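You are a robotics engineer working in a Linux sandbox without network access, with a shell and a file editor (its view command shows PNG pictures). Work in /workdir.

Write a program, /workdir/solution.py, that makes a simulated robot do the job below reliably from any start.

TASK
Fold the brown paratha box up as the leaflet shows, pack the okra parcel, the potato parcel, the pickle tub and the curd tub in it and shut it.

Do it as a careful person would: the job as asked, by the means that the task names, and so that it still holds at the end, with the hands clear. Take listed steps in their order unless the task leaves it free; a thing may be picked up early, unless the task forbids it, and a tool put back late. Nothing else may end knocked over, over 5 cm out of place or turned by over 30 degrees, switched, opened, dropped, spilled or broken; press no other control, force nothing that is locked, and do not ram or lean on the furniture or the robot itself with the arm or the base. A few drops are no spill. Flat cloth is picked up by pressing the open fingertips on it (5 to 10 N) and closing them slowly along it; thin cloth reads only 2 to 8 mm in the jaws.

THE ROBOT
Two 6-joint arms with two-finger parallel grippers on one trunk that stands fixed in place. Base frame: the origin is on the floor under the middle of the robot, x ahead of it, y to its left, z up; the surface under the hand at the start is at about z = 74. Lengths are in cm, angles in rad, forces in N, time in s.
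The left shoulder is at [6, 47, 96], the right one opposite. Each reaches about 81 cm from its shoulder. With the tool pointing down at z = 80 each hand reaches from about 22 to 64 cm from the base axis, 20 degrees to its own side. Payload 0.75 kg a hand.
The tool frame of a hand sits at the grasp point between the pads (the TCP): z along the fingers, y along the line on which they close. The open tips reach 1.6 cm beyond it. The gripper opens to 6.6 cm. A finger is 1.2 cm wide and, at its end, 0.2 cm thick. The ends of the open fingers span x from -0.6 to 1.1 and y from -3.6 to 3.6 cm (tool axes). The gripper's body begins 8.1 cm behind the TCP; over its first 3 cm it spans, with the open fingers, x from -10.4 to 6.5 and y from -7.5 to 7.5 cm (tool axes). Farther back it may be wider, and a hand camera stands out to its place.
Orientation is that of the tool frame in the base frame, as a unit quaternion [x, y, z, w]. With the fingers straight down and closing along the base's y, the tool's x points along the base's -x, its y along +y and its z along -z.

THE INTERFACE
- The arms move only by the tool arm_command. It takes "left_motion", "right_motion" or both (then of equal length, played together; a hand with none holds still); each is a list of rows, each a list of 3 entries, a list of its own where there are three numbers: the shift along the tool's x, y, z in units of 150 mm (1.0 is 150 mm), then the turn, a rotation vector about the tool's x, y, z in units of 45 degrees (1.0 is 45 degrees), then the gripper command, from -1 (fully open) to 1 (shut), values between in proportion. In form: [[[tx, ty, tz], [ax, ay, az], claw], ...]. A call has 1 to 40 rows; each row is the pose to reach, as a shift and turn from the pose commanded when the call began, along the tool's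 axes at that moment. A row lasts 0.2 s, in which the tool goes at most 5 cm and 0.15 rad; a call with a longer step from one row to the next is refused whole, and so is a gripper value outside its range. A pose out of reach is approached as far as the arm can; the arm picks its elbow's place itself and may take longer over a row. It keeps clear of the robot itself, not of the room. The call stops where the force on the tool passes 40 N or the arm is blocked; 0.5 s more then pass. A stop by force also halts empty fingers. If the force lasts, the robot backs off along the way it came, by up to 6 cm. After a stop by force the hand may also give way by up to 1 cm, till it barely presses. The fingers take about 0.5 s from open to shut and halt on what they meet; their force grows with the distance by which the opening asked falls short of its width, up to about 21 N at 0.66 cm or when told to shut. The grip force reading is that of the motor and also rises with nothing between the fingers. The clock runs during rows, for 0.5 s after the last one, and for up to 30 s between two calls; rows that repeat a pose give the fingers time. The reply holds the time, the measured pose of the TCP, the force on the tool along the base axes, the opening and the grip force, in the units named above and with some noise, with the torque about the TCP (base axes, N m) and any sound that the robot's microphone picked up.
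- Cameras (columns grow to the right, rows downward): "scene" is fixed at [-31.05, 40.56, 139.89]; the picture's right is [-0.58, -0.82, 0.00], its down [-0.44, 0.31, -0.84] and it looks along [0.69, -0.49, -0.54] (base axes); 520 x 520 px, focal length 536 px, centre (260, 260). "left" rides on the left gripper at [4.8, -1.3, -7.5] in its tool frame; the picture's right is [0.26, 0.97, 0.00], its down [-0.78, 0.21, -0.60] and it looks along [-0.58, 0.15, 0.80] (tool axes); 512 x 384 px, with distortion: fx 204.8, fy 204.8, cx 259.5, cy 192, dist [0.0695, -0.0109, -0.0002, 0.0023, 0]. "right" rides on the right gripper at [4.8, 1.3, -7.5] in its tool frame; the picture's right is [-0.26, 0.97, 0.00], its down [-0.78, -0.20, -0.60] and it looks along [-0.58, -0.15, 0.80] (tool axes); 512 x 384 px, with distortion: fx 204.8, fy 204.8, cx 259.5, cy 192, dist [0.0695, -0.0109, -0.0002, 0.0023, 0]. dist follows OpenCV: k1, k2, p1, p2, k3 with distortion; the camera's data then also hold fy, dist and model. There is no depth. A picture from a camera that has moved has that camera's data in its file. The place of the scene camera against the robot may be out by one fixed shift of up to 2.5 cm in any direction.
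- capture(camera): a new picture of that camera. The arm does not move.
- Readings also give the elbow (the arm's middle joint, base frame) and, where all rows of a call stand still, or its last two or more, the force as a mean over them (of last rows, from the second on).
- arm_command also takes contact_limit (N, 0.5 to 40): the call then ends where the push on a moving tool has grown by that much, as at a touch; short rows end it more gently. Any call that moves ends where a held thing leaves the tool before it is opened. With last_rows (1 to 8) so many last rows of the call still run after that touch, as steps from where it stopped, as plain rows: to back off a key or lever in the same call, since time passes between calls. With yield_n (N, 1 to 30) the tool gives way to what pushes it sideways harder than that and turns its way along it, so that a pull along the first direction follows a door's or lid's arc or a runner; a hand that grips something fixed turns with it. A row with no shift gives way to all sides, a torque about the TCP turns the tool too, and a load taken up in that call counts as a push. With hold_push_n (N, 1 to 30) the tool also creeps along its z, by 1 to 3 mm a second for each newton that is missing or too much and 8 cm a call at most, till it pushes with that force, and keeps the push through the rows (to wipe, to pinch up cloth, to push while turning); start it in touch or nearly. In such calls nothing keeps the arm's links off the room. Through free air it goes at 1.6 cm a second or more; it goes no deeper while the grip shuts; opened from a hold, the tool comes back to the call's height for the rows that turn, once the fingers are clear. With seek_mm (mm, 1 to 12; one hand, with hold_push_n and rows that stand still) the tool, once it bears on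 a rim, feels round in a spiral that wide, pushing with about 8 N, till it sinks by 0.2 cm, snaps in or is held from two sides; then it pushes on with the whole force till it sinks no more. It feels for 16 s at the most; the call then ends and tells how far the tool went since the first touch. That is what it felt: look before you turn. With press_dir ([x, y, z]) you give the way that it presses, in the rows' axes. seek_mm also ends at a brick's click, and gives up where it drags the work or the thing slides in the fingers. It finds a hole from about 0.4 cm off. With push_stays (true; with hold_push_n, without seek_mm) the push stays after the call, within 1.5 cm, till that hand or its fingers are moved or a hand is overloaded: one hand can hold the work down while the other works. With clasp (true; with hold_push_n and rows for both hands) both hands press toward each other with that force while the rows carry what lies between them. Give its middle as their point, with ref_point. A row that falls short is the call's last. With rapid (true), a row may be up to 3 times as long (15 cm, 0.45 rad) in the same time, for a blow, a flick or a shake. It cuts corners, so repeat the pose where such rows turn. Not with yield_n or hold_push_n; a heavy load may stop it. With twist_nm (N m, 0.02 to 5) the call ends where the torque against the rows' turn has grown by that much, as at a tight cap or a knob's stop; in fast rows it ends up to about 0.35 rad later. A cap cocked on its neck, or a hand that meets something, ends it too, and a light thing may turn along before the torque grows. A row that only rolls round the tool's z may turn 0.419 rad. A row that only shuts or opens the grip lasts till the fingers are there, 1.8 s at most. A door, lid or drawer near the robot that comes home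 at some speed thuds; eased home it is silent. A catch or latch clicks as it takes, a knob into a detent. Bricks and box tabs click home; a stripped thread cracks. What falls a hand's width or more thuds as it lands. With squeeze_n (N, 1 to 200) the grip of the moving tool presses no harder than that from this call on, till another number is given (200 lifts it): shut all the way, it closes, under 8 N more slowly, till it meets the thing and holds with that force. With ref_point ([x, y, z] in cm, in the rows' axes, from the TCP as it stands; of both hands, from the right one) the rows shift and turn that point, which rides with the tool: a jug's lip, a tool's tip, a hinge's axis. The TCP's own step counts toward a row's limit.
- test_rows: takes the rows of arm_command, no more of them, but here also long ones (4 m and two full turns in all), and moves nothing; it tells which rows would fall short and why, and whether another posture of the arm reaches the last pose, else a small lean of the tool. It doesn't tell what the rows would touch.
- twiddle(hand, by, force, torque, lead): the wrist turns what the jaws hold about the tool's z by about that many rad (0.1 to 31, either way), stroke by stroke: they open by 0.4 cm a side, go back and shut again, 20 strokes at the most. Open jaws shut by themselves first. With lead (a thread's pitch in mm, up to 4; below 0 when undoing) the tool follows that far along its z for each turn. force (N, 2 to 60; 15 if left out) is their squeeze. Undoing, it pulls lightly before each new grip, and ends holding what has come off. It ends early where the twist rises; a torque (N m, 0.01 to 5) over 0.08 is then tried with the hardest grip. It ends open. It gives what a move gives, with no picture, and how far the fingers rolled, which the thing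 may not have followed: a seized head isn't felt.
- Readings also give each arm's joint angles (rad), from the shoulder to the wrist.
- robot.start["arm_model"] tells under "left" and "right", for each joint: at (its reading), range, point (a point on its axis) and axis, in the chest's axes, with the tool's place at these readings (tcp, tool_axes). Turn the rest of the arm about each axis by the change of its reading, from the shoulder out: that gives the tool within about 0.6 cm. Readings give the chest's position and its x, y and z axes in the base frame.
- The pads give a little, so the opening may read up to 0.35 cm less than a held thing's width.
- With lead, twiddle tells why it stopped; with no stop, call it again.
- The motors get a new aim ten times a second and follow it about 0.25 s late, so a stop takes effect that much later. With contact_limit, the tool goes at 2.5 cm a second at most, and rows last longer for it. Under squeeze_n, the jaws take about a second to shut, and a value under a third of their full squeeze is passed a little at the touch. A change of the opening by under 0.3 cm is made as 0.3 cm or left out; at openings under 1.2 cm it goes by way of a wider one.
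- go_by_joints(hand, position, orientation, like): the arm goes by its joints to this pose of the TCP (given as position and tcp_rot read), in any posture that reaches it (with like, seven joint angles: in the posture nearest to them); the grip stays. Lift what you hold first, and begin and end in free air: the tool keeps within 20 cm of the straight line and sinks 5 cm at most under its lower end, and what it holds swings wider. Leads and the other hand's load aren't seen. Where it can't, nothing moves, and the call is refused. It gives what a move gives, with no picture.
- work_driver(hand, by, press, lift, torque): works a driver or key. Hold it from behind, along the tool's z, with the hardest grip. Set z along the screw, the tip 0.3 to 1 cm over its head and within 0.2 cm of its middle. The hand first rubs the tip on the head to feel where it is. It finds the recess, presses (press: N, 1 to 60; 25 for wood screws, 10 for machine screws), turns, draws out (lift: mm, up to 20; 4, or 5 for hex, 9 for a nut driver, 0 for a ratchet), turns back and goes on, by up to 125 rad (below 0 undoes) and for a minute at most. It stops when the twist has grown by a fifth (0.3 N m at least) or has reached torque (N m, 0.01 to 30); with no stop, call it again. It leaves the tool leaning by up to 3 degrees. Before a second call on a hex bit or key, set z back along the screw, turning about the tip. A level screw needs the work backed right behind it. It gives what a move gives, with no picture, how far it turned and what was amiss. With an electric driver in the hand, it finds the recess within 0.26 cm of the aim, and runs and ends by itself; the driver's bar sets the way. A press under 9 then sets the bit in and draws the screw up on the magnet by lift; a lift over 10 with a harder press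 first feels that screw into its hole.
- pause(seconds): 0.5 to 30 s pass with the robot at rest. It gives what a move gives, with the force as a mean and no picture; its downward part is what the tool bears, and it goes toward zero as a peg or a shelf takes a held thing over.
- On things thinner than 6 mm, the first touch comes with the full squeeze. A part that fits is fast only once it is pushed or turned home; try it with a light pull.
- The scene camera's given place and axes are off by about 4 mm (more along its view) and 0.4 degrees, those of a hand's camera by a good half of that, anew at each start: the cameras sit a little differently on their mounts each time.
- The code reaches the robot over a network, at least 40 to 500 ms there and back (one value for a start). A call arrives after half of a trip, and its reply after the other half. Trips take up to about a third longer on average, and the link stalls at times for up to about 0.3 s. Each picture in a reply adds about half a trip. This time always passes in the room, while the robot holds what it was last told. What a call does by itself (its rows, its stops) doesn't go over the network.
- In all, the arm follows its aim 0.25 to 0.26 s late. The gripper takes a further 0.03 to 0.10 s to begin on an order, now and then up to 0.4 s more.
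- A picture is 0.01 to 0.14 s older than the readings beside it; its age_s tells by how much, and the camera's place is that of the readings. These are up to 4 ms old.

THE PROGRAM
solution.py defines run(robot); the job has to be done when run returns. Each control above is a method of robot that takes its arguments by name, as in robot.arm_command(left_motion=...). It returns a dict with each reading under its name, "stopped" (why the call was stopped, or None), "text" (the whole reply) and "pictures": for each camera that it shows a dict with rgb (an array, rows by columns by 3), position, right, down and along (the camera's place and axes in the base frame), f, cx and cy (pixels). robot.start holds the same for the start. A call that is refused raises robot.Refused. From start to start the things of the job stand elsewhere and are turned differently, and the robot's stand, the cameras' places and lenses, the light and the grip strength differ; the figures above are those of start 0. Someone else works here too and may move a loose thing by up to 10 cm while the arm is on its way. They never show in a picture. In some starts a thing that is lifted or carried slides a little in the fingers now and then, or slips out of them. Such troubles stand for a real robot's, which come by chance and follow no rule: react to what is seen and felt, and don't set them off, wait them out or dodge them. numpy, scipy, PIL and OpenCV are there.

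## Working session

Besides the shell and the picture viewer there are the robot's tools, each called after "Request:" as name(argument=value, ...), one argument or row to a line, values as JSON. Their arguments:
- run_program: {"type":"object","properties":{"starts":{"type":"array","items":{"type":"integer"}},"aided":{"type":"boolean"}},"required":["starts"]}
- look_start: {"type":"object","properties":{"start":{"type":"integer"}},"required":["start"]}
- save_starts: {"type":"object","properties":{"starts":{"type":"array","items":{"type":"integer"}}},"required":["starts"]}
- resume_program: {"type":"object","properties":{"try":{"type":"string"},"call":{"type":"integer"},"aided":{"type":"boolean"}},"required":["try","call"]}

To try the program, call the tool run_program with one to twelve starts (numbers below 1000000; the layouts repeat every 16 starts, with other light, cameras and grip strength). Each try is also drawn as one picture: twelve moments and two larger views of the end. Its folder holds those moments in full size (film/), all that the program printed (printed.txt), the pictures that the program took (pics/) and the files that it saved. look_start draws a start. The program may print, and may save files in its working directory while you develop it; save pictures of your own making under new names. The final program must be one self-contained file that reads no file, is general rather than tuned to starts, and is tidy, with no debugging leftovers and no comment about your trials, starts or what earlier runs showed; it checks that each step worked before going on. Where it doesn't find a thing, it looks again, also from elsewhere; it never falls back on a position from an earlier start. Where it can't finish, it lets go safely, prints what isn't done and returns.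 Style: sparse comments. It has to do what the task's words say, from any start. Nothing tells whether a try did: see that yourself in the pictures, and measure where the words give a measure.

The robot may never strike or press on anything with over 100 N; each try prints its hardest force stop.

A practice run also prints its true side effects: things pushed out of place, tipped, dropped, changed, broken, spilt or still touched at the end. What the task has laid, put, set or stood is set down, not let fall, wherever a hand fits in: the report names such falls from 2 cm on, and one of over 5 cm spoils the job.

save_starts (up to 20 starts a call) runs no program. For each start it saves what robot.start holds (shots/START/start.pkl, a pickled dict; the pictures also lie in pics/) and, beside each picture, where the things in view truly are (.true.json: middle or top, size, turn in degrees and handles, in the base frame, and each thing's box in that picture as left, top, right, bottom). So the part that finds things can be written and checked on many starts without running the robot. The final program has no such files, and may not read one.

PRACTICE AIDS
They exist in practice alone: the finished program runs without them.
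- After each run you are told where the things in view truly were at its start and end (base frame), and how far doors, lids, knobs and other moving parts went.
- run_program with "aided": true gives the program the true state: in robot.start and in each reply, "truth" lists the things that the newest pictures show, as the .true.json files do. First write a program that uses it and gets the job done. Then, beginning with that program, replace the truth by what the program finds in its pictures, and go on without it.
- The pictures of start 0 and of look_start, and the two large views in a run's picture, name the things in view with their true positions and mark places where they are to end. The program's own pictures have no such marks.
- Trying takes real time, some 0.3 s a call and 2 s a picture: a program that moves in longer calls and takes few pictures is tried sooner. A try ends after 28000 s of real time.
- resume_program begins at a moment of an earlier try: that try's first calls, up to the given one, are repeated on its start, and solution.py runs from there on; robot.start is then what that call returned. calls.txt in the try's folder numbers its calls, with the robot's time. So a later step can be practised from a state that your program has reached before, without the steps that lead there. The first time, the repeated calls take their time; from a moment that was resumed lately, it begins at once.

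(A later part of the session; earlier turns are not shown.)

View /workdir/v/leaf6.png

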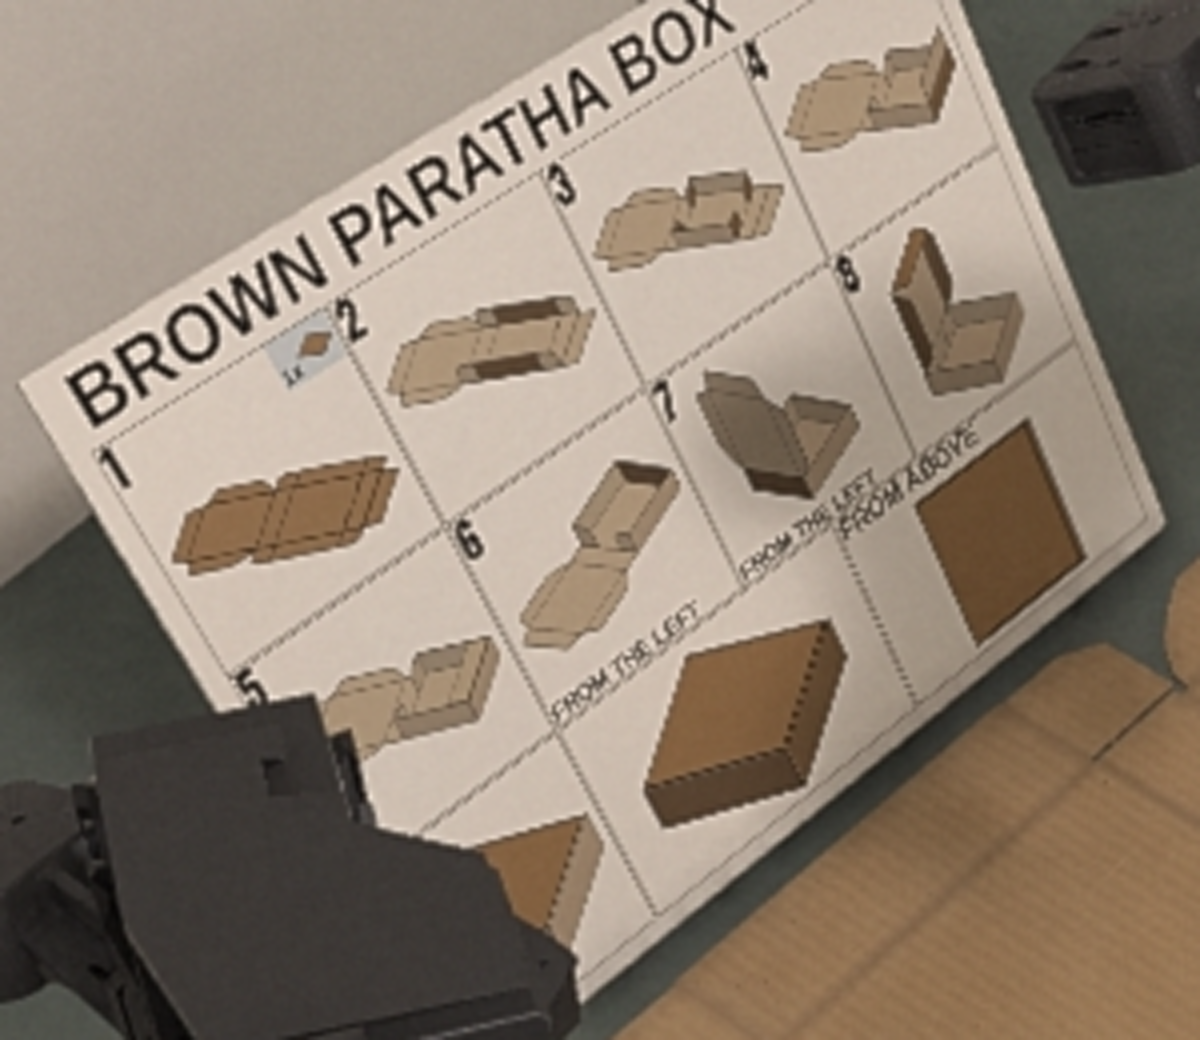

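View /workdir/v/leaf13.png

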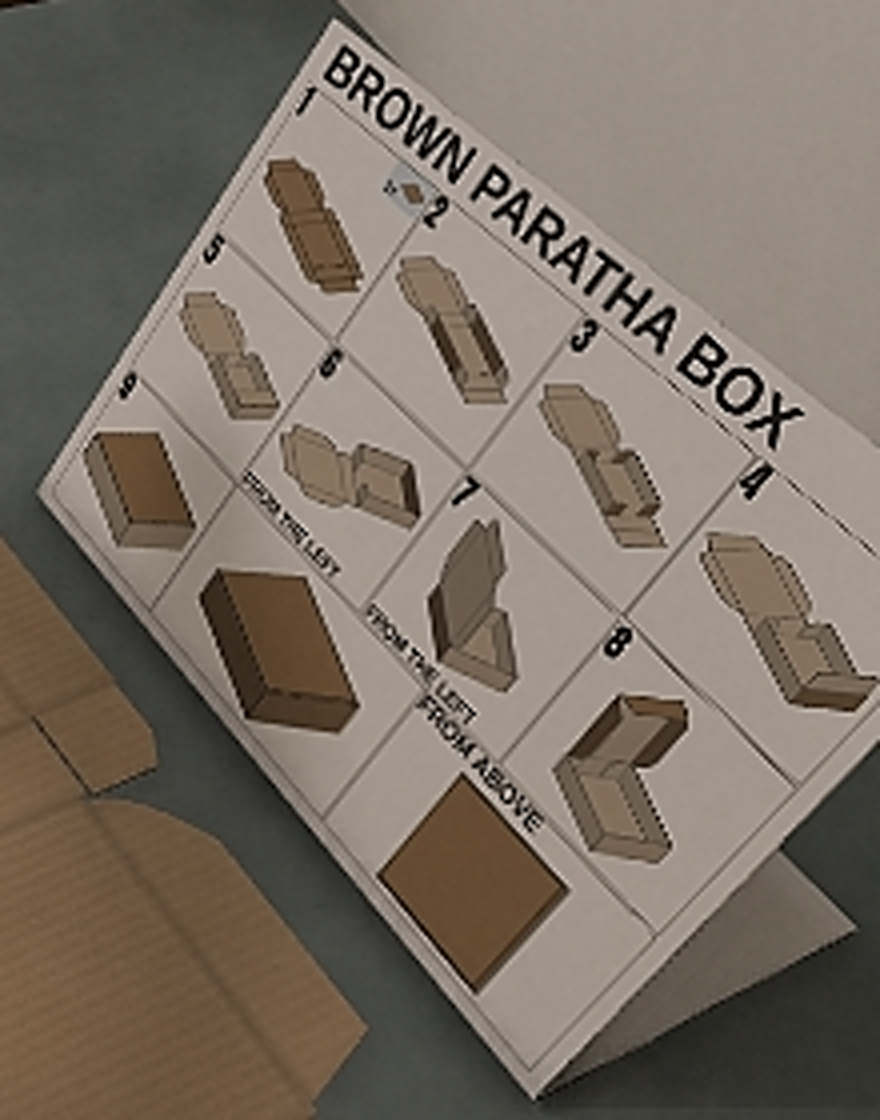

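Request:
look_start(
  start=4,
)

```text
time: 0.0
left_position: [31.91, 15.15, 101.67]
left_tcp_rot: [0.001, 1.0, 0.006, -0.005]
left_ft_force: [-0.3, -0.1, 0.2]
left_torque: [0.01, 0.01, 0.0]
left_finger_gap: 6.59
left_finger_force: 0.1
left_joint angles: [0.888, 0.19, 0.0, 1.471, 0.0, 1.497, 0.885]
left_elbow: [13.3, 38.1, 124.31]
right_position: [30.6, -17.66, 107.33]
right_tcp_rot: [-0.002, 1.0, -0.005, -0.004]
right_ft_force: [0.0, 0.1, -0.4]
right_torque: [-0.02, -0.03, -0.02]
right_finger_gap: 6.59
right_finger_force: 0.0
right_joint angles: [0.873, 0.089, 0.0, 1.415, 0.0, 1.649, 0.869]
right_elbow: [11.5, -40.4, 125.32]
chest position: [-0.01, 0.01, 95.98]
chest axes: [[1.0, 0.0, 0.0], [0.0, 1.0, 0.0], [0.0, 0.0, 1.0]]
pictures: runs/002_start4/pics/000_scene.png, runs/002_start4/pics/000_right.png, runs/002_start4/pics/000_left.png
```

View /workdir/runs/002_start4/pics/000_scene.png

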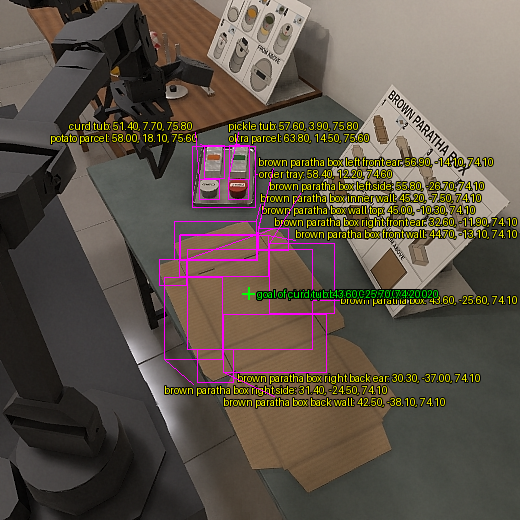

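```bash
cd /workdir; python3 -c "
import json,glob
import numpy as np
for i in range(16):
    T={}
    for f in glob.glob(f'shots/{i}/pics/*.true.json'):
        for t in json.load(open(f))['things']: T[t['name']]=t
    b=T['brown paratha box']; c=np.array(b['centre']); a=np.radians(b['yaw'])
    # box frame: X = box's left side direction (+x world roughly), Y = front (+y world roughly)
    X=-np.array([np.cos(a),np.sin(a),0]); Y=np.cross([0,0,1],X); Z=np.array([0,0,1])
    R=np.array([X,Y,Z])
    if i in (1,2,3,5,14,15):
      print(i)
      for n,t in sorted(T.items()):
        if 'pivot' in t:
            print('  ',n[18:].ljust(22),'c',np.round(R@(np.array(t['centre'])-c),1),'piv',np.round(R@(np.array(t['pivot'])-c),1),'ax',np.round(R@t['axis'],1),'h',[np.round(R@(np.array(h)-c),1).tolist() for h in t.get('handles',[])],t['shut_open'])
"

```

```text
1
   back wall              c [ -0.  -12.6   0. ] piv [  0.1 -10.    0. ] ax [-1.  0.  0.] h [] [90.0, 0.0]
   front wall             c [ 0.  12.6  0. ] piv [ 0. 10.  0.] ax [ 1. -0.  0.] h [] [90.0, 0.0]
   inner wall             c [ 0.  18.2  0. ] piv [ 0.  15.6  0. ] ax [ 1. -0.  0.] h [[0.1, 19.9, 0.0]] [90.0, 0.0]
   left back ear          c [ 12.2 -12.5   0. ] piv [12.2 -9.7  0. ] ax [-1.  0.  0.] h [[11.1, -14.6, 0.0]] [90.0, 0.0]
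   left front ear         c [12.2 12.6  0. ] piv [12.3  9.7  0. ] ax [ 1. -0.  0.] h [[11.1, 14.9, 0.0]] [90.0, 0.0]
   left side              c [12.3 -0.1  0. ] piv [ 9.7 -0.   0. ] ax [-0. -1.  0.] h [] [90.0, 0.0]
   right side             c [-12.2  -0.    0. ] piv [-9.6 -0.   0. ] ax [0. 1. 0.] h [] [90.0, 0.0]
   wall top               c [ 0.  15.4  0. ] piv [ 0.1 15.2  0. ] ax [ 1. -0.  0.] h [] [90.0, 0.0]
2
   back wall              c [  0.  -12.6   0. ] piv [  0.1 -10.    0. ] ax [-1.  0.  0.] h [] [90.0, 0.0]
   front wall             c [-0.  12.5  0. ] piv [0.  9.9 0. ] ax [ 1. -0.  0.] h [] [90.0, 0.0]
   inner wall             c [-0.  18.2  0. ] piv [ 0.  15.6  0. ] ax [ 1. -0.  0.] h [[-0.1, 19.9, 0.0]] [90.0, 0.0]
   left front ear         c [12.2 12.7  0. ] piv [12.2  9.8  0. ] ax [ 1. -0.  0.] h [[11.1, 14.9, 0.0]] [90.0, 0.0]
   left side              c [12.2 -0.   0. ] piv [ 9.6 -0.   0. ] ax [-0. -1.  0.] h [] [90.0, 0.0]
   right back ear         c [-12.1 -12.6   0. ] piv [-12.2  -9.8   0. ] ax [-1.  0.  0.] h [[-11.7, -14.7, 0.0]] [90.0, 0.0]
   right front ear        c [-12.2  12.6   0. ] piv [-12.2   9.7   0. ] ax [ 1. -0.  0.] h [[-11.7, 14.8, 0.0]] [90.0, 0.0]
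   right side             c [-12.2  -0.1   0. ] piv [-9.6  0.   0. ] ax [0. 1. 0.] h [] [90.0, 0.0]
   wall top               c [ 0.  15.4  0. ] piv [-0.  15.1  0. ] ax [ 1. -0.  0.] h [] [90.0, 0.0]
3
   back wall              c [ -0.2 -12.6   0. ] piv [ -0.1 -10.    0. ] ax [-1.  0.  0.] h [] [90.0, 0.0]
   front wall             c [ 0.  12.6  0. ] piv [-0.   9.9  0. ] ax [ 1. -0.  0.] h [] [90.0, 0.0]
   inner wall             c [ 0.1 18.2  0. ] piv [ 0.1 15.6  0. ] ax [ 1. -0.  0.] h [[0.1, 20.0, 0.0]] [90.0, 0.0]
   left back ear          c [ 12.  -12.6   0. ] piv [12.1 -9.8  0. ] ax [-1.  0.  0.] h [[11.0, -14.7, 0.0]] [90.0, 0.0]
   left front ear         c [12.2 12.5  0. ] piv [12.3  9.6  0. ] ax [ 1. -0.  0.] h [[11.2, 14.8, 0.0]] [90.0, 0.0]
   left side              c [12.1 -0.1  0. ] piv [ 9.6 -0.1  0. ] ax [-0. -1.  0.] h [] [90.0, 0.0]
   right back ear         c [-12.4 -12.4   0. ] piv [-12.4  -9.7   0. ] ax [-1.  0.  0.] h [[-11.9, -14.6, 0.0]] [90.0, 0.0]
   right side             c [-12.2   0.1   0. ] piv [-9.7  0.   0. ] ax [0. 1. 0.] h [] [90.0, 0.0]
   wall top               c [ 0.  15.4  0. ] piv [ 0.1 15.1  0. ] ax [ 1. -0.  0.] h [] [90.0, 0.0]
5
   back wall              c [  0.  -12.7   0. ] piv [  0. -10.   0.] ax [-1. -0.  0.] h [] [90.0, 0.0]
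   front wall             c [-0.  12.6  0. ] piv [0.1 9.9 0. ] ax [1. 0. 0.] h [] [90.0, 0.0]
   inner wall             c [-0.1 18.1  0. ] piv [ 0.  15.6  0. ] ax [1. 0. 0.] h [[0.0, 19.9, 0.0]] [90.0, 0.0]
   left front ear         c [12.2 12.6  0. ] piv [12.3  9.7  0. ] ax [1. 0. 0.] h [[11.1, 15.0, 0.0]] [90.0, 0.0]
   left side              c [12.2 -0.   0. ] piv [ 9.6 -0.   0. ] ax [ 0. -1.  0.] h [] [90.0, 0.0]
   right back ear         c [-12.1 -12.6   0. ] piv [-12.2  -9.8   0. ] ax [-1. -0.  0.] h [[-11.6, -14.7, 0.0]] [90.0, 0.0]
   right front ear        c [-12.2  12.6   0. ] piv [-12.2   9.6   0. ] ax [1. 0. 0.] h [[-11.7, 14.8, 0.0]] [90.0, 0.0]
   right side             c [-12.2  -0.1   0. ] piv [-9.5 -0.1  0. ] ax [-0.  1.  0.] h [] [90.0, 0.0]
   wall top               c [ 0.  15.4  0. ] piv [-0.  15.1  0. ] ax [1. 0. 0.] h [] [90.0, 0.0]
14
   back wall              c [  0.  -12.6   0. ] piv [  0. -10.   0.] ax [-1. -0.  0.] h [] [90.0, 0.0]
   front wall             c [-0.1 12.5  0. ] piv [-0.1  9.9  0. ] ax [1. 0. 0.] h [] [90.0, 0.0]
   inner wall             c [-0.1 18.2  0. ] piv [-0.1 15.6  0. ] ax [1. 0. 0.] h [[-0.1, 19.9, 0.0]] [90.0, 0.0]
   left back ear          c [ 12.2 -12.5   0. ] piv [12.3 -9.7  0. ] ax [-1. -0.  0.] h [[11.2, -14.6, 0.0]] [90.0, 0.0]
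   left front ear         c [12.1 12.6  0. ] piv [12.2  9.7  0. ] ax [1. 0. 0.] h [[11.0, 14.9, 0.0]] [90.0, 0.0]
   left side              c [12.2 -0.   0. ] piv [ 9.6 -0.   0. ] ax [ 0. -1.  0.] h [] [90.0, 0.0]
   right back ear         c [-12.2 -12.6   0. ] piv [-12.3  -9.8   0. ] ax [-1. -0.  0.] h [[-11.8, -14.7, 0.0]] [90.0, 0.0]
   right side             c [-12.2  -0.1   0. ] piv [-9.6 -0.1  0. ] ax [-0.  1.  0.] h [] [90.0, 0.0]
   wall top               c [-0.1 15.4  0. ] piv [-0.1 15.2  0. ] ax [1. 0. 0.] h [] [90.0, 0.0]
15
   back wall              c [ -0.1 -12.5   0. ] piv [-0.1 -9.9  0. ] ax [-1.  0.  0.] h [] [90.0, 0.0]
   front wall             c [ 0.1 12.6  0. ] piv [ 0.1 10.   0. ] ax [ 1. -0.  0.] h [] [90.0, 0.0]
   inner wall             c [ 0.1 18.3  0. ] piv [ 0.1 15.7  0. ] ax [ 1. -0.  0.] h [[0.1, 20.0, 0.0]] [90.0, 0.0]
   left front ear         c [12.2 12.6  0. ] piv [12.3  9.7  0. ] ax [ 1. -0.  0.] h [[11.2, 14.9, 0.0]] [90.0, 0.0]
   left side              c [12.2 -0.1  0. ] piv [ 9.6 -0.   0. ] ax [-0. -1.  0.] h [] [90.0, 0.0]
   right back ear         c [-12.2 -12.4   0. ] piv [-12.3  -9.7   0. ] ax [-1.  0.  0.] h [[-11.8, -14.5, 0.0]] [90.0, 0.0]
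   right front ear        c [-12.1  12.7   0. ] piv [-12.2   9.8   0. ] ax [ 1. -0.  0.] h [[-11.6, 15.0, 0.0]] [90.0, 0.0]
   right side             c [-12.2   0.1   0. ] piv [-9.6  0.1  0. ] ax [0. 1. 0.] h [] [90.0, 0.0]
   wall top               c [ 0.  15.5  0. ] piv [ 0.1 15.1  0. ] ax [ 1. -0.  0.] h [] [90.0, 0.0]
```

```bash
mkdir -p /workdir/dev; cd /workdir/dev; python3 -c "import mujoco" ; python3 -c "import cv2,scipy,numpy;print(cv2.__version__,scipy.__version__,numpy.__version__)"; which gcc g++ cc clang; 
cat > base0.py <<'EOF'
import math, pickle, time
import cv2
import numpy as np
from scipy.spatial.transform import Rotation as Rot
np.set_printoptions(precision=2, suppress=True, linewidth=160)

def unit(v):
    v = np.asarray(v, float)
    return v / np.linalg.norm(v)

def rv(v):
    return Rot.from_rotvec(v).as_matrix()

def logr(R):
    return Rot.from_matrix(R).as_rotvec()

def frame(z, y):
    z = unit(z)
    y = unit(np.asarray(y, float) - z * np.dot(y, z))
    return np.column_stack([np.cross(y, z), y, z])

DOWN = frame([0, 0, -1], [0, 1, 0])

class Bot:
    def __init__(self, robot):
        self.r = robot
        self.last = robot.start
        self.n = 0
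        self.cmd = {h: self.pose(h) for h in ('left', 'right')}
        self.claw = {h: 1 - 2 * min(1, self.last[h + '_finger_gap'] / 6.59) for h in self.cmd}
        self.truth = robot.start.get('truth')

    def pose(self, h):
        return np.array(self.last[h + '_position']), Rot.from_quat(self.last[h + '_tcp_rot']).as_matrix()

    def take(self, rep):
        self.n += 1
        if 'left_position' in rep:
            self.last = rep
        if rep.get('truth'):
            self.truth = rep['truth']
        return rep

    def look(self, cam, tag=None):
        rep = self.take(self.r.capture(camera=cam))
        pic = rep['pictures'][cam]
        if tag:
            pickle.dump(dict(pic=dict(pic), cam=cam, rep={k: v for k, v in rep.items() if k != 'pictures'}), open(tag + '.pkl', 'wb'))
        return pic

    def path(self, h, ways, step=4.0, turn=0.13):
        p, R = self.cmd[h]
        out = []
        for q, S in ways:
            q = np.asarray(q, float)
            S = R if S is None else S
            w = logr(R.T @ S)
            n = max(1, math.ceil(max(np.linalg.norm(q - p) / step, np.linalg.norm(w) / turn) - 1e-9))
            out += [(p + (q - p) * k / n, R @ rv(w * k / n)) for k in range(1, n + 1)]
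            p, R = q, S
        return out

    def move(self, left=None, right=None, step=4.0, turn=0.13, claw=None, hold=0, say=True, **kw):
        paths = {h: self.path(h, w, step, turn) for h, w in (('left', left), ('right', right)) if w}
        n = max(len(v) for v in paths.values()) + hold
        for h, v in paths.items():
            v += [v[-1]] * (n - len(v))
            if claw is not None:
                self.claw[h] = claw
        for i in range(0, n, 40):
            args = {}
            for h, v in paths.items():
                p0, R0 = self.cmd[h]
                args[h + '_motion'] = [[(R0.T @ (p - p0) / 15).tolist(), (logr(R0.T @ R) / (math.pi / 4)).tolist(), float(self.claw[h])] for p, R in v[i:i + 40]]
                self.cmd[h] = v[i:i + 40][-1]
            rep = self.take(self.r.arm_command(**args, **kw))
            if say:
                for h in paths:
                    p, R = self.pose(h)
                    print(self.n, 't%.1f' % rep['time'], h, 'cmd', self.cmd[h][0], 'err', p - self.cmd[h][0], 'rot', np.degrees(logr(R @ self.cmd[h][1].T)), 'F', rep[h + '_ft_force'], 'gap', rep[h + '_finger_gap'], rep['stopped'] or '')
            if rep['stopped']:
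                for h in paths:
                    self.cmd[h] = self.pose(h)
                break
        return rep

    def angles(self):
        return {t['name'][18:]: t['now'] for t in self.truth if 'now' in t}

    def box(self):
        t = [t for t in self.truth if t['name'] == 'brown paratha box'][0]
        a = math.radians(t['yaw'] + 180)
        return np.array(t['centre']), rv([0, 0, a])
EOF
cat > e1.py <<'EOF'
def run(robot):
    b = Bot(robot)
    print(type(robot.start['truth']), robot.start['truth'])
    c, B = b.box()
    rep = b.move(right=[((33, -30, 100), DOWN)], left=[((30, 15, 105), DOWN)])
    print(rep['text']); print(rep.keys(), list(rep['pictures'].keys()))
    b.look('right', 'a0')
    b.move(right=[((42, -33, 92), frame([1, 0, -1.3], [0, 1, 0]))])
    b.look('right', 'a1')
    b.move(right=[((40, -33, 90), frame([1, 0, -2.5], [0, 1, 0]))])
    b.look('right', 'a2')
    b.move(right=[((30, -30, 90), DOWN)])
    b.look('right', 'a3')
    b.move(right=[((30, -30, 90), frame([-1, 0, -3], [0, 1, 0]))])
    b.look('right', 'a4')
    b.move(right=[((32, -48, 90), frame([-1, 0, -4], [0, 1, 0]))])
    b.look('right', 'a5')
    b.move(right=[((32, -15, 86), frame([-1, 0, -4], [0, 1, 0]))])
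    b.look('right', 'a6')
    b.move(right=[((32, -15, 86), frame([-1, 0, -4], [0, 1, 0]))], claw=1, hold=3)
    rep = robot.capture(camera='right')
    print(rep['text']); print(rep.keys())
    b.move(right=[((42, 0, 92), DOWN)], left=[((28, 8, 90), frame([0.6, -0.5, -1], [0.6, 1, 0]))])
    b.look('left', 'a7')
    b.look('scene', 'a8')
EOF
cat > mk.sh <<'EOF'
#!/bin/bash
cd /workdir/dev; cat "$@" > ../solution.py; python3 -m py_compile ../solution.py
EOF
chmod +x mk.sh; ./mk.sh base0.py e1.py
```

```text
4.12.0 1.16.1 2.3.5
which: no gcc in (/usr/local/sbin:/usr/local/bin:/usr/sbin:/usr/bin:/sbin:/bin)
which: no g++ in (/usr/local/sbin:/usr/local/bin:/usr/sbin:/usr/bin:/sbin:/bin)
which: no cc in (/usr/local/sbin:/usr/local/bin:/usr/sbin:/usr/bin:/sbin:/bin)
which: no clang in (/usr/local/sbin:/usr/local/bin:/usr/sbin:/usr/bin:/sbin:/bin)
```

Request:
run_program(
  starts=[1],
  aided=true,
)

```text
start 1: the program ran to its end; ended at 18 s after 19 calls; force stops 0; side effects: none; picture: runs/003_start1/film.png
truly, at the start (base frame, cm): brown paratha box middle [32.5, -30.1, 74.1], turned -174.0 degrees; okra parcel middle [46.1, 9.1, 75.6], turned 133.0 degrees; brown paratha box inside top [32.5, -30.2, 74.2], turned -174.0 degrees; potato parcel middle [41.4, 14.1, 75.6], turned 135.0 degrees; pickle tub middle [37.4, 0.5, 75.8], turned 134.0 degrees; curd tub middle [32.4, 5.7, 75.8], turned 134.0 degrees; brown paratha box left side middle [44.7, -28.9, 74.1], turned to 0.0 degrees (shut 90.0, open 0.0); brown paratha box front wall middle [31.2, -17.6, 74.1], turned to -0.0 degrees (shut 90.0, open 0.0); brown paratha box left front ear middle [43.3, -16.3, 74.1], turned to -0.0 degrees (shut 90.0, open 0.0); brown paratha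 box wall top middle [30.9, -14.8, 74.1], turned to -0.0 degrees (shut 90.0, open 0.0); brown paratha box inner wall middle [30.6, -12.0, 74.1], turned to -0.0 degrees (shut 90.0, open 0.0); brown paratha box back wall middle [33.8, -42.6, 74.1], turned to -0.0 degrees (shut 90.0, open 0.0); brown paratha box right side middle [20.4, -31.4, 74.1], turned to 0.0 degrees (shut 90.0, open 0.0); brown paratha box left back ear middle [45.9, -41.3, 74.1], turned to 0.0 degrees (shut 90.0, open 0.0); order tray middle [40.3, 8.3, 74.6], turned 134.0 degrees; leaflet middle [65.2, -33.4, 87.3], turned -88.0 degrees
truly, at the end (base frame, cm): brown paratha box middle [32.5, -30.1, 74.1], turned -174.0 degrees; okra parcel middle [46.1, 9.1, 75.6], turned 133.0 degrees; brown paratha box inside top [32.5, -30.2, 74.2], turned -174.0 degrees; potato parcel middle [41.4, 14.1, 75.6], turned 135.0 degrees; pickle tub middle [37.4, 0.5, 75.8], turned 134.0 degrees; curd tub middle [32.4, 5.7, 75.8], turned 134.0 degrees; order tray middle [40.3, 8.3, 74.6], turned 134.0 degrees; brown paratha box left front ear middle [43.3, -16.3, 74.1], turned to -0.0 degrees (shut 90.0, open 0.0); brown paratha box inner wall middle [30.6, -12.0, 74.1], turned to -0.0 degrees (shut 90.0, open 0.0); brown paratha box wall top middle [30.9, -14.8, 74.1], turned to -0.0 degrees (shut 90.0, open 0.0); brown paratha box front wall middle [31.2, -17.6, 74.1], turned to -0.0 degrees (shut 90.0, open 0.0); brown paratha box left side middle [44.7, -28.9, 74.1], turned to 0.0 degrees (shut 90.0, open 0.0); leaflet middle [65.2, -33.4, 87.3], turned -88.0 degrees; brown paratha box left back ear middle [45.9, -41.3, 74.1], turned to 0.0 degrees (shut 90.0, open 0.0)
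truly, parts that move: brown paratha box left side turns from 90 (shut) to 0 (open) degrees: 0 at the start, 0 to 0 on the way, 0 at the end; brown paratha box front wall turns from 90 (shut) to 0 (open) degrees: -0 at the start, -0 to -0 on the way, -0 at the end; brown paratha box left front ear turns from 90 (shut) to 0 (open) degrees: -0 at the start, -0 to -0 on the way, -0 at the end; brown paratha box wall top turns from 90 (shut) to 0 (open) degrees: -0 at the start, -0 to -0 on the way, -0 at the end; brown paratha box inner wall turns from 90 (shut) to 0 (open) degrees: -0 at the start, -0 to -0 on the way, -0 at the end; brown paratha box back wall turns from 90 (shut) to 0 (open) degrees: -0 at the start, -0 to -0 on the way, -0 at the end; brown paratha box right side turns from 90 (shut) to 0 (open) degrees: 0 at the start, 0 to 0 on the way, 0 at the end; brown paratha box left back ear turns from 90 (shut) to 0 (open) degrees: 0 at the start, 0 to 0 on the way, 0 at the end
 1.5] gap 6.59 
1 t1.2 right cmd [ 33. -30. 100.] err [ 0.23  0.19 -0.11] rot [-0.34  0.23 -0.11] F [3.8, 3.4, 0.3] gap 6.59 
time: 1.2
left_position: [30.08, 14.76, 104.7]
left_tcp_rot: [0.001, 1.0, 0.002, -0.004]
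left_ft_force: [3.8, -5.2, 1.5]
left_torque: [0.07, 0.06, 0.01]
left_finger_gap: 6.59
left_finger_force: 0.1
left_joint angles: [0.927, 0.15, 0.0, 1.424, 0.003, 1.574, 0.925]
left_elbow: [12.21, 38.7, 124.8]
right_position: [33.23, -29.81, 99.89]
right_tcp_rot: [0.001, 1.0, -0.003, -0.002]
right_ft_force: [3.8, 3.4, 0.3]
right_torque: [0.04, -0.12, 0.01]
right_finger_gap: 6.59
right_finger_force: 0.0
right_joint angles: [0.565, -0.096, 0.0, 1.888, -0.003, 1.356, 0.565]
right_elbow: [8.59, -45.4, 126.41]
left joints allow a turn about the tool's z of: [3.84, -2.094]
right joints allow a turn about the tool's z of: [2.443, -3.491]
chest position: [0.02, 0.0, 96.0]
chest axes: [[1.0, 0.0, 0.0], [0.0, 1.0, 0.0], [0.0, 0.0, 1.0]]
dict_keys(['stopped', 'text', 'time', 'left_position', 'left_tcp_rot', 'left_ft_force', 'left_torque', 'left_finger_gap', 'left_finger_force', 'left_joint angles', 'left_elbow', 'right_position', 'right_tcp_rot', 'right_ft_force', 'right_torque', 'right_finger_gap', 'right_finger_force', 'right_joint angles', 'right_elbow', "left joints allow a turn about the tool's z of", "right joints allow a turn about the tool's z of", 'chest position', 'chest axes', 'truth', 'pictures']) []
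3 t3.4 right cmd [ 42. -33.  92.] err [0.04 0.21 0.47] rot [ 0.66  0.01 -0.5 ] F [-0.4, 1.8, 2.5] gap 6.59 
5 t4.9 right cmd [ 40. -33.  90.] err [-0.18 -0.01  0.08] rot [ 0.07 -0.35  0.25] F [-2.5, -2.1, 0.4] gap 6.59 
7 t6.4 right cmd [ 30. -30.  90.] err [ 0.04 -0.25 -0.4 ] rot [-0.69  0.34 -0.23] F [0.4, 0.0, -3.3] gap 6.59 
9 t8.0 right cmd [ 30. -30.  90.] err [-0.06 -0.02  0.1 ] rot [ 0.15 -0.6   0.21] F [-2.9, -1.0, -0.2] gap 6.59 
11 t9.9 right cmd [ 32. -48.  90.] err [ 0.06  0.35 -0.21] rot [ 0.68  0.44 -0.08] F [4.9, -0.1, -0.9] gap 6.59 
13 t12.6 right cmd [ 32. -15.  86.] err [-0.09 -0.3  -0.01] rot [-0.09 -0.48  0.24] F [-3.6, -2.5, 0.0] gap 6.59 
15 t14.8 right cmd [ 32. -15.  86.] err [ 0.   -0.17 -0.04] rot [-0.34 -0.26  0.04] F [-0.9, -1.4, 0.2] gap 0.0 
taken
dict_keys(['stopped', 'text', 'taken', 'truth', 'pictures'])
16 t17.1 left cmd [28.  8. 90.] err [0.64 1.98 4.23] rot [ 4.18 10.28  9.29] F [2.0, -2.9, 1.1] gap 6.59 
16 t17.1 right cmd [42.  0. 92.] err [-0.34 -0.81 -1.  ] rot [-0.46  0.69  0.  ] F [2.0, 3.0, -1.3] gap 0.0
```

```bash
cd /workdir; ls runs/003_start1 runs/003_start1/*/ ; cat runs/003_start1/calls.txt | cut -c1-200; head -c 600 runs/003_start1/printed.txt
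```

```text
runs/003_start1:
a0.pkl
a1.pkl
a2.pkl
a3.pkl
a4.pkl
a5.pkl
a6.pkl
a7.pkl
a8.pkl
calls.txt
film
film.png
pics
printed.txt
solution.py

runs/003_start1/film/:
00_0s.png
01_0s.png
02_5s.png
03_5s.png
04_10s.png
05_10s.png
06_17s.png
07_17s.png
08_18s.png
09_18s.png
10_18s.png
11_18s.png

runs/003_start1/pics/:
000_left.json
000_left.png
000_right.json
000_right.png
000_scene.json
000_scene.png
002_right.json
002_right.png
004_right.json
004_right.png
006_right.json
006_right.png
009_right.json
009_right.png
011_right.json
011_right.png
013_right.json
013_right.png
016_right.json
016_right.png
018_right.json
018_right.png
021_left.json
021_left.png
022_scene.json
022_scene.png
1 1.2 s arm_command
2 1.4 s capture
3 3.4 s arm_command
4 3.5 s capture
5 4.9 s arm_command
6 5.1 s capture
7 6.4 s arm_command
8 6.6 s capture
9 8.0 s arm_command
10 8.2 s capture
11 9.9 s arm_command
12 10.1 s capture
13 12.6 s arm_command
14 12.8 s capture
15 14.8 s arm_command
16 14.9 s capture
17 17.1 s arm_command
18 17.3 s capture
19 17.6 s capture
<class 'list'> [{'name': 'brown paratha box', 'centre': [32.5, -30.1, 74.1], 'size': [19.2, 19.9, 0.2], 'yaw': -174.0, 'tilt': 0, 'foot_top_z': [74.0, 74.2]}, {'name': 'okra parcel', 'centre': [46.1, 9.1, 75.6], 'size': [4.4, 12.5, 2.4], 'yaw': 133.0, 'tilt': 0, 'foot_top_z': [74.4, 76.8]}, {'name': 'brown paratha box inside', 'top': [32.5, -30.2, 74.2], 'size': [16.6, 16.6], 'yaw': -174.0}, {'name': 'potato parcel', 'centre': [41.4, 14.1, 75.6], 'size': [4.4, 12.5, 2.4], 'yaw': 135.0, 'tilt': 0, 'foot_top_z': [74.4, 76.8]}, {'name': 'pickle tub', 'centre': [37.4, 0.5, 75.8], 'size': [5.0, 5.0
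```

View /workdir/runs/003_start1/film.png

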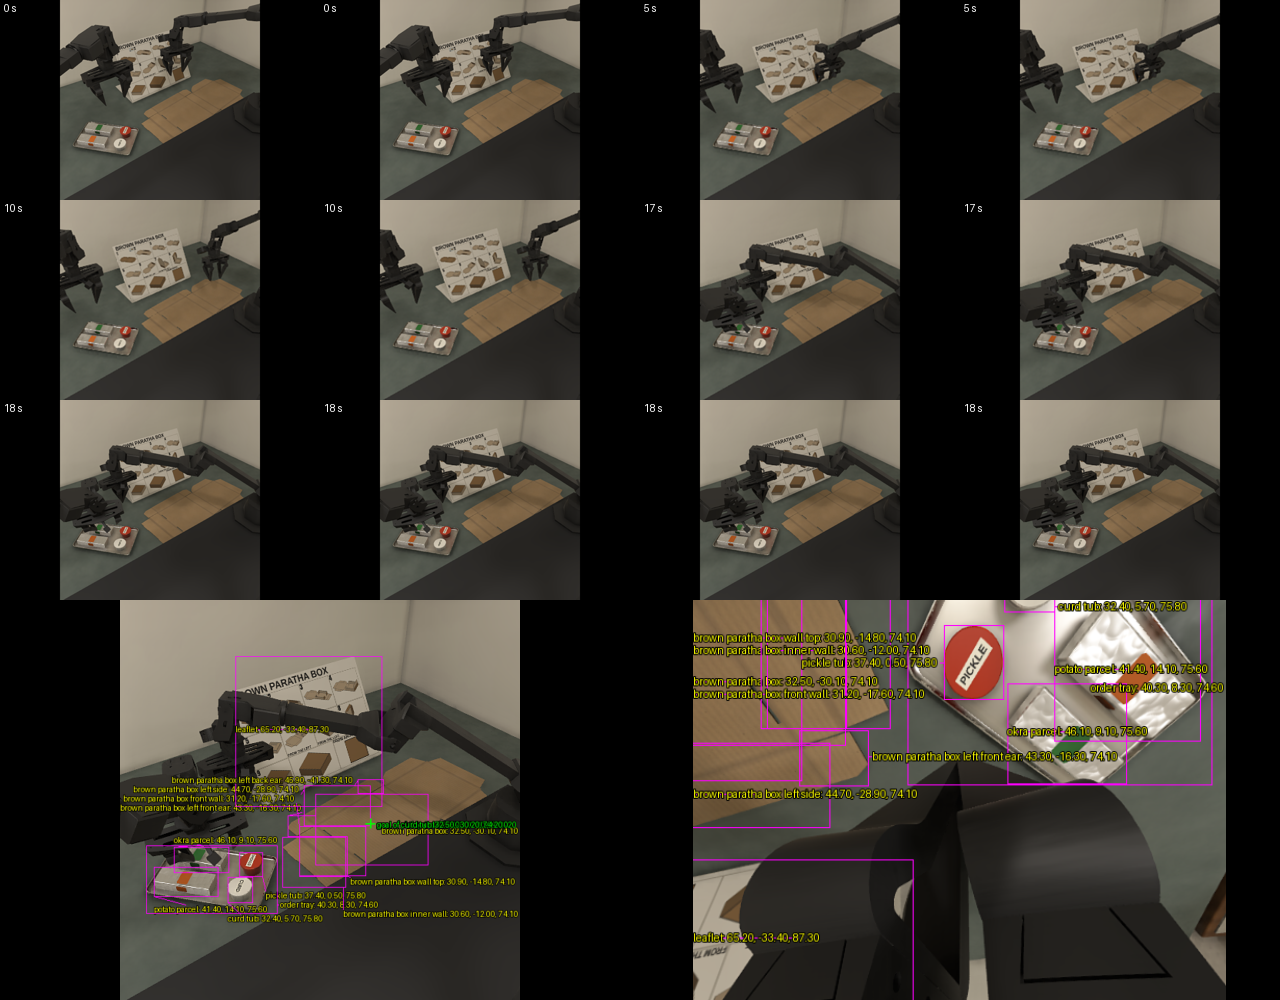

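```bash
cd /workdir; cat > dev/mont.py <<'EOF'
#!/usr/bin/env python3
"""mont.py out cols scale files... (png or pkl); env ROT=1 rotates hand pictures"""
import sys, cv2, pickle, os, numpy as np
out, cols, sc = sys.argv[1], int(sys.argv[2]), float(sys.argv[3])
ims=[]
for f in sys.argv[4:]:
    im = pickle.load(open(f,'rb'))['pic']['rgb'][:,:,::-1].copy() if f.endswith('.pkl') else cv2.imread(f)
    if os.environ.get('ROT') and im.shape[0]==384: im=im[::-1,::-1].copy()
    if os.environ.get('CROP'):
        x0,y0,x1,y1=map(int,os.environ['CROP'].split(','))
        im=im[y0:y1,x0:x1].copy()
    im=cv2.resize(im,None,fx=sc,fy=sc,interpolation=cv2.INTER_CUBIC if sc>1 else cv2.INTER_AREA)
    cv2.putText(im,os.path.basename(f)[:-4],(3,13),cv2.FONT_HERSHEY_SIMPLEX,0.45,(0,255,255),1)
    ims.append(im)
h=max(i.shape[0] for i in ims); w=max(i.shape[1] for i in ims)
rows=(len(ims)+cols-1)//cols
W=np.zeros((rows*h,cols*w,3),np.uint8)
for k,i in enumerate(ims): W[k//cols*h:k//cols*h+i.shape[0],k%cols*w:k%cols*w+i.shape[1]]=i
cv2.imwrite(out,W)
EOF
chmod +x dev/mont.py; ROT=1 dev/mont.py v/m.png 2 1.2 runs/003_start1/a[0-5].pkl
```

```text
(no output)
```

View /workdir/v/m.png

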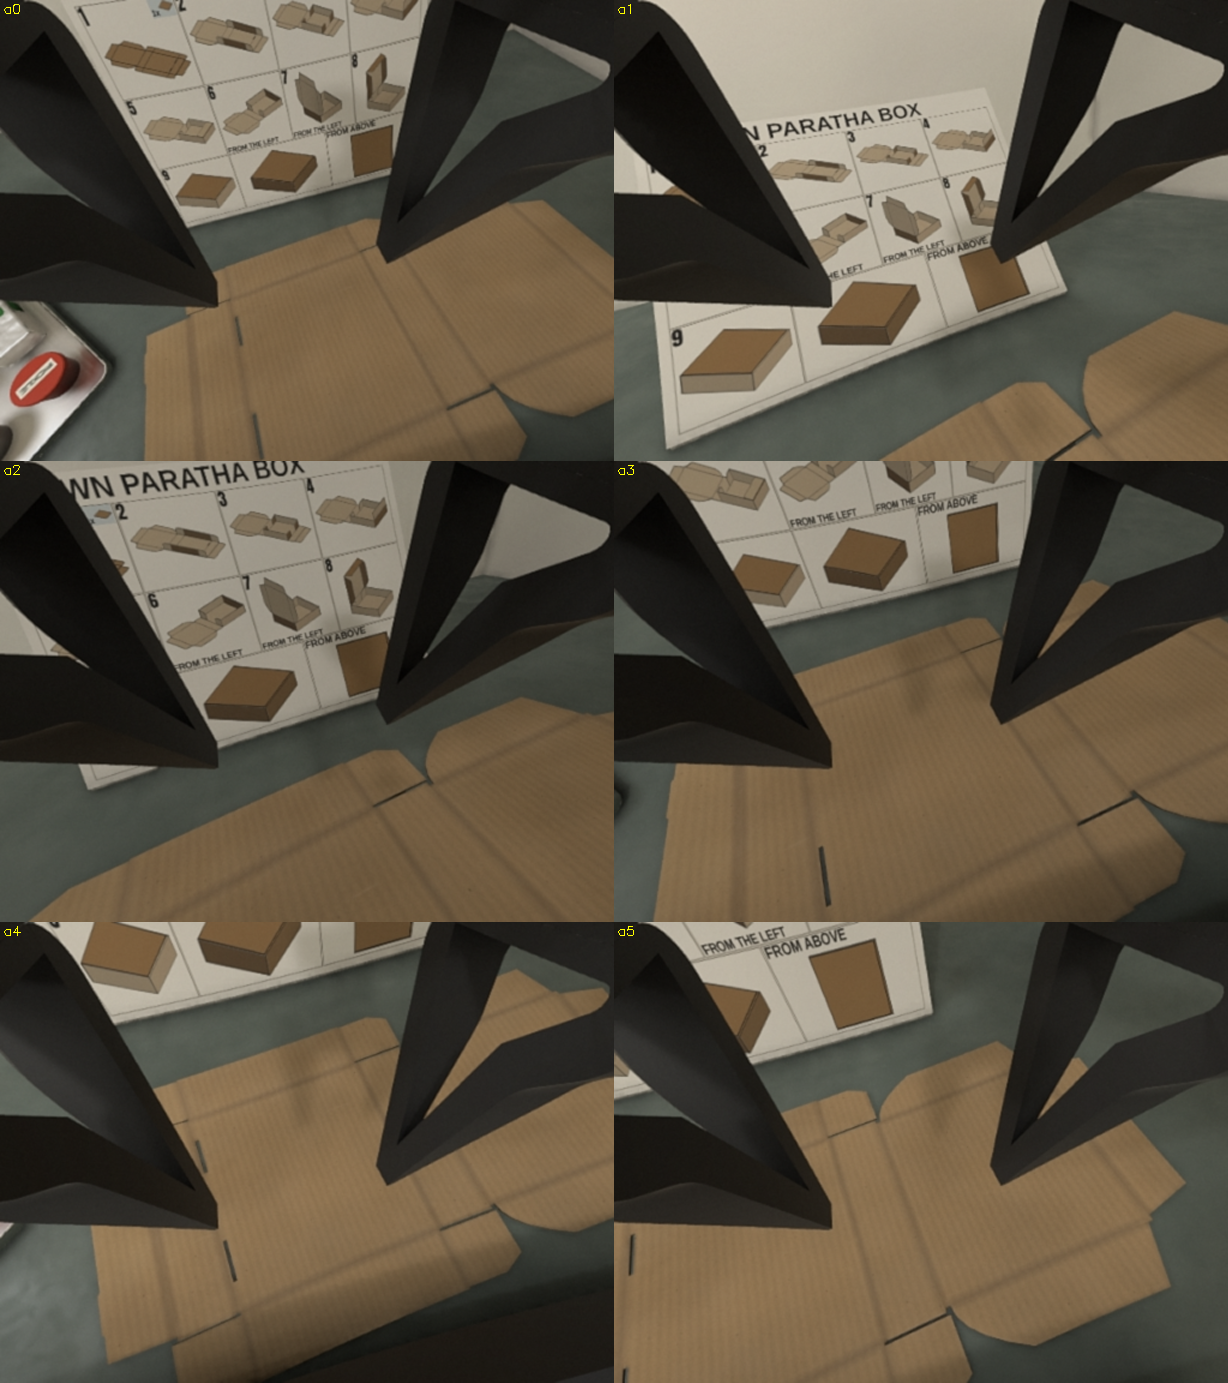

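```bash
cd /workdir; ROT=1 CROP=90,10,340,220 dev/mont.py v/m.png 1 4.5 runs/003_start1/a2.pkl;  ROT=1 dev/mont.py v/m2.png 2 1.1 runs/003_start1/a[67].pkl runs/003_start1/pics/018_right.png runs/003_start1/a8.pkl
```

```text
(no output)
```

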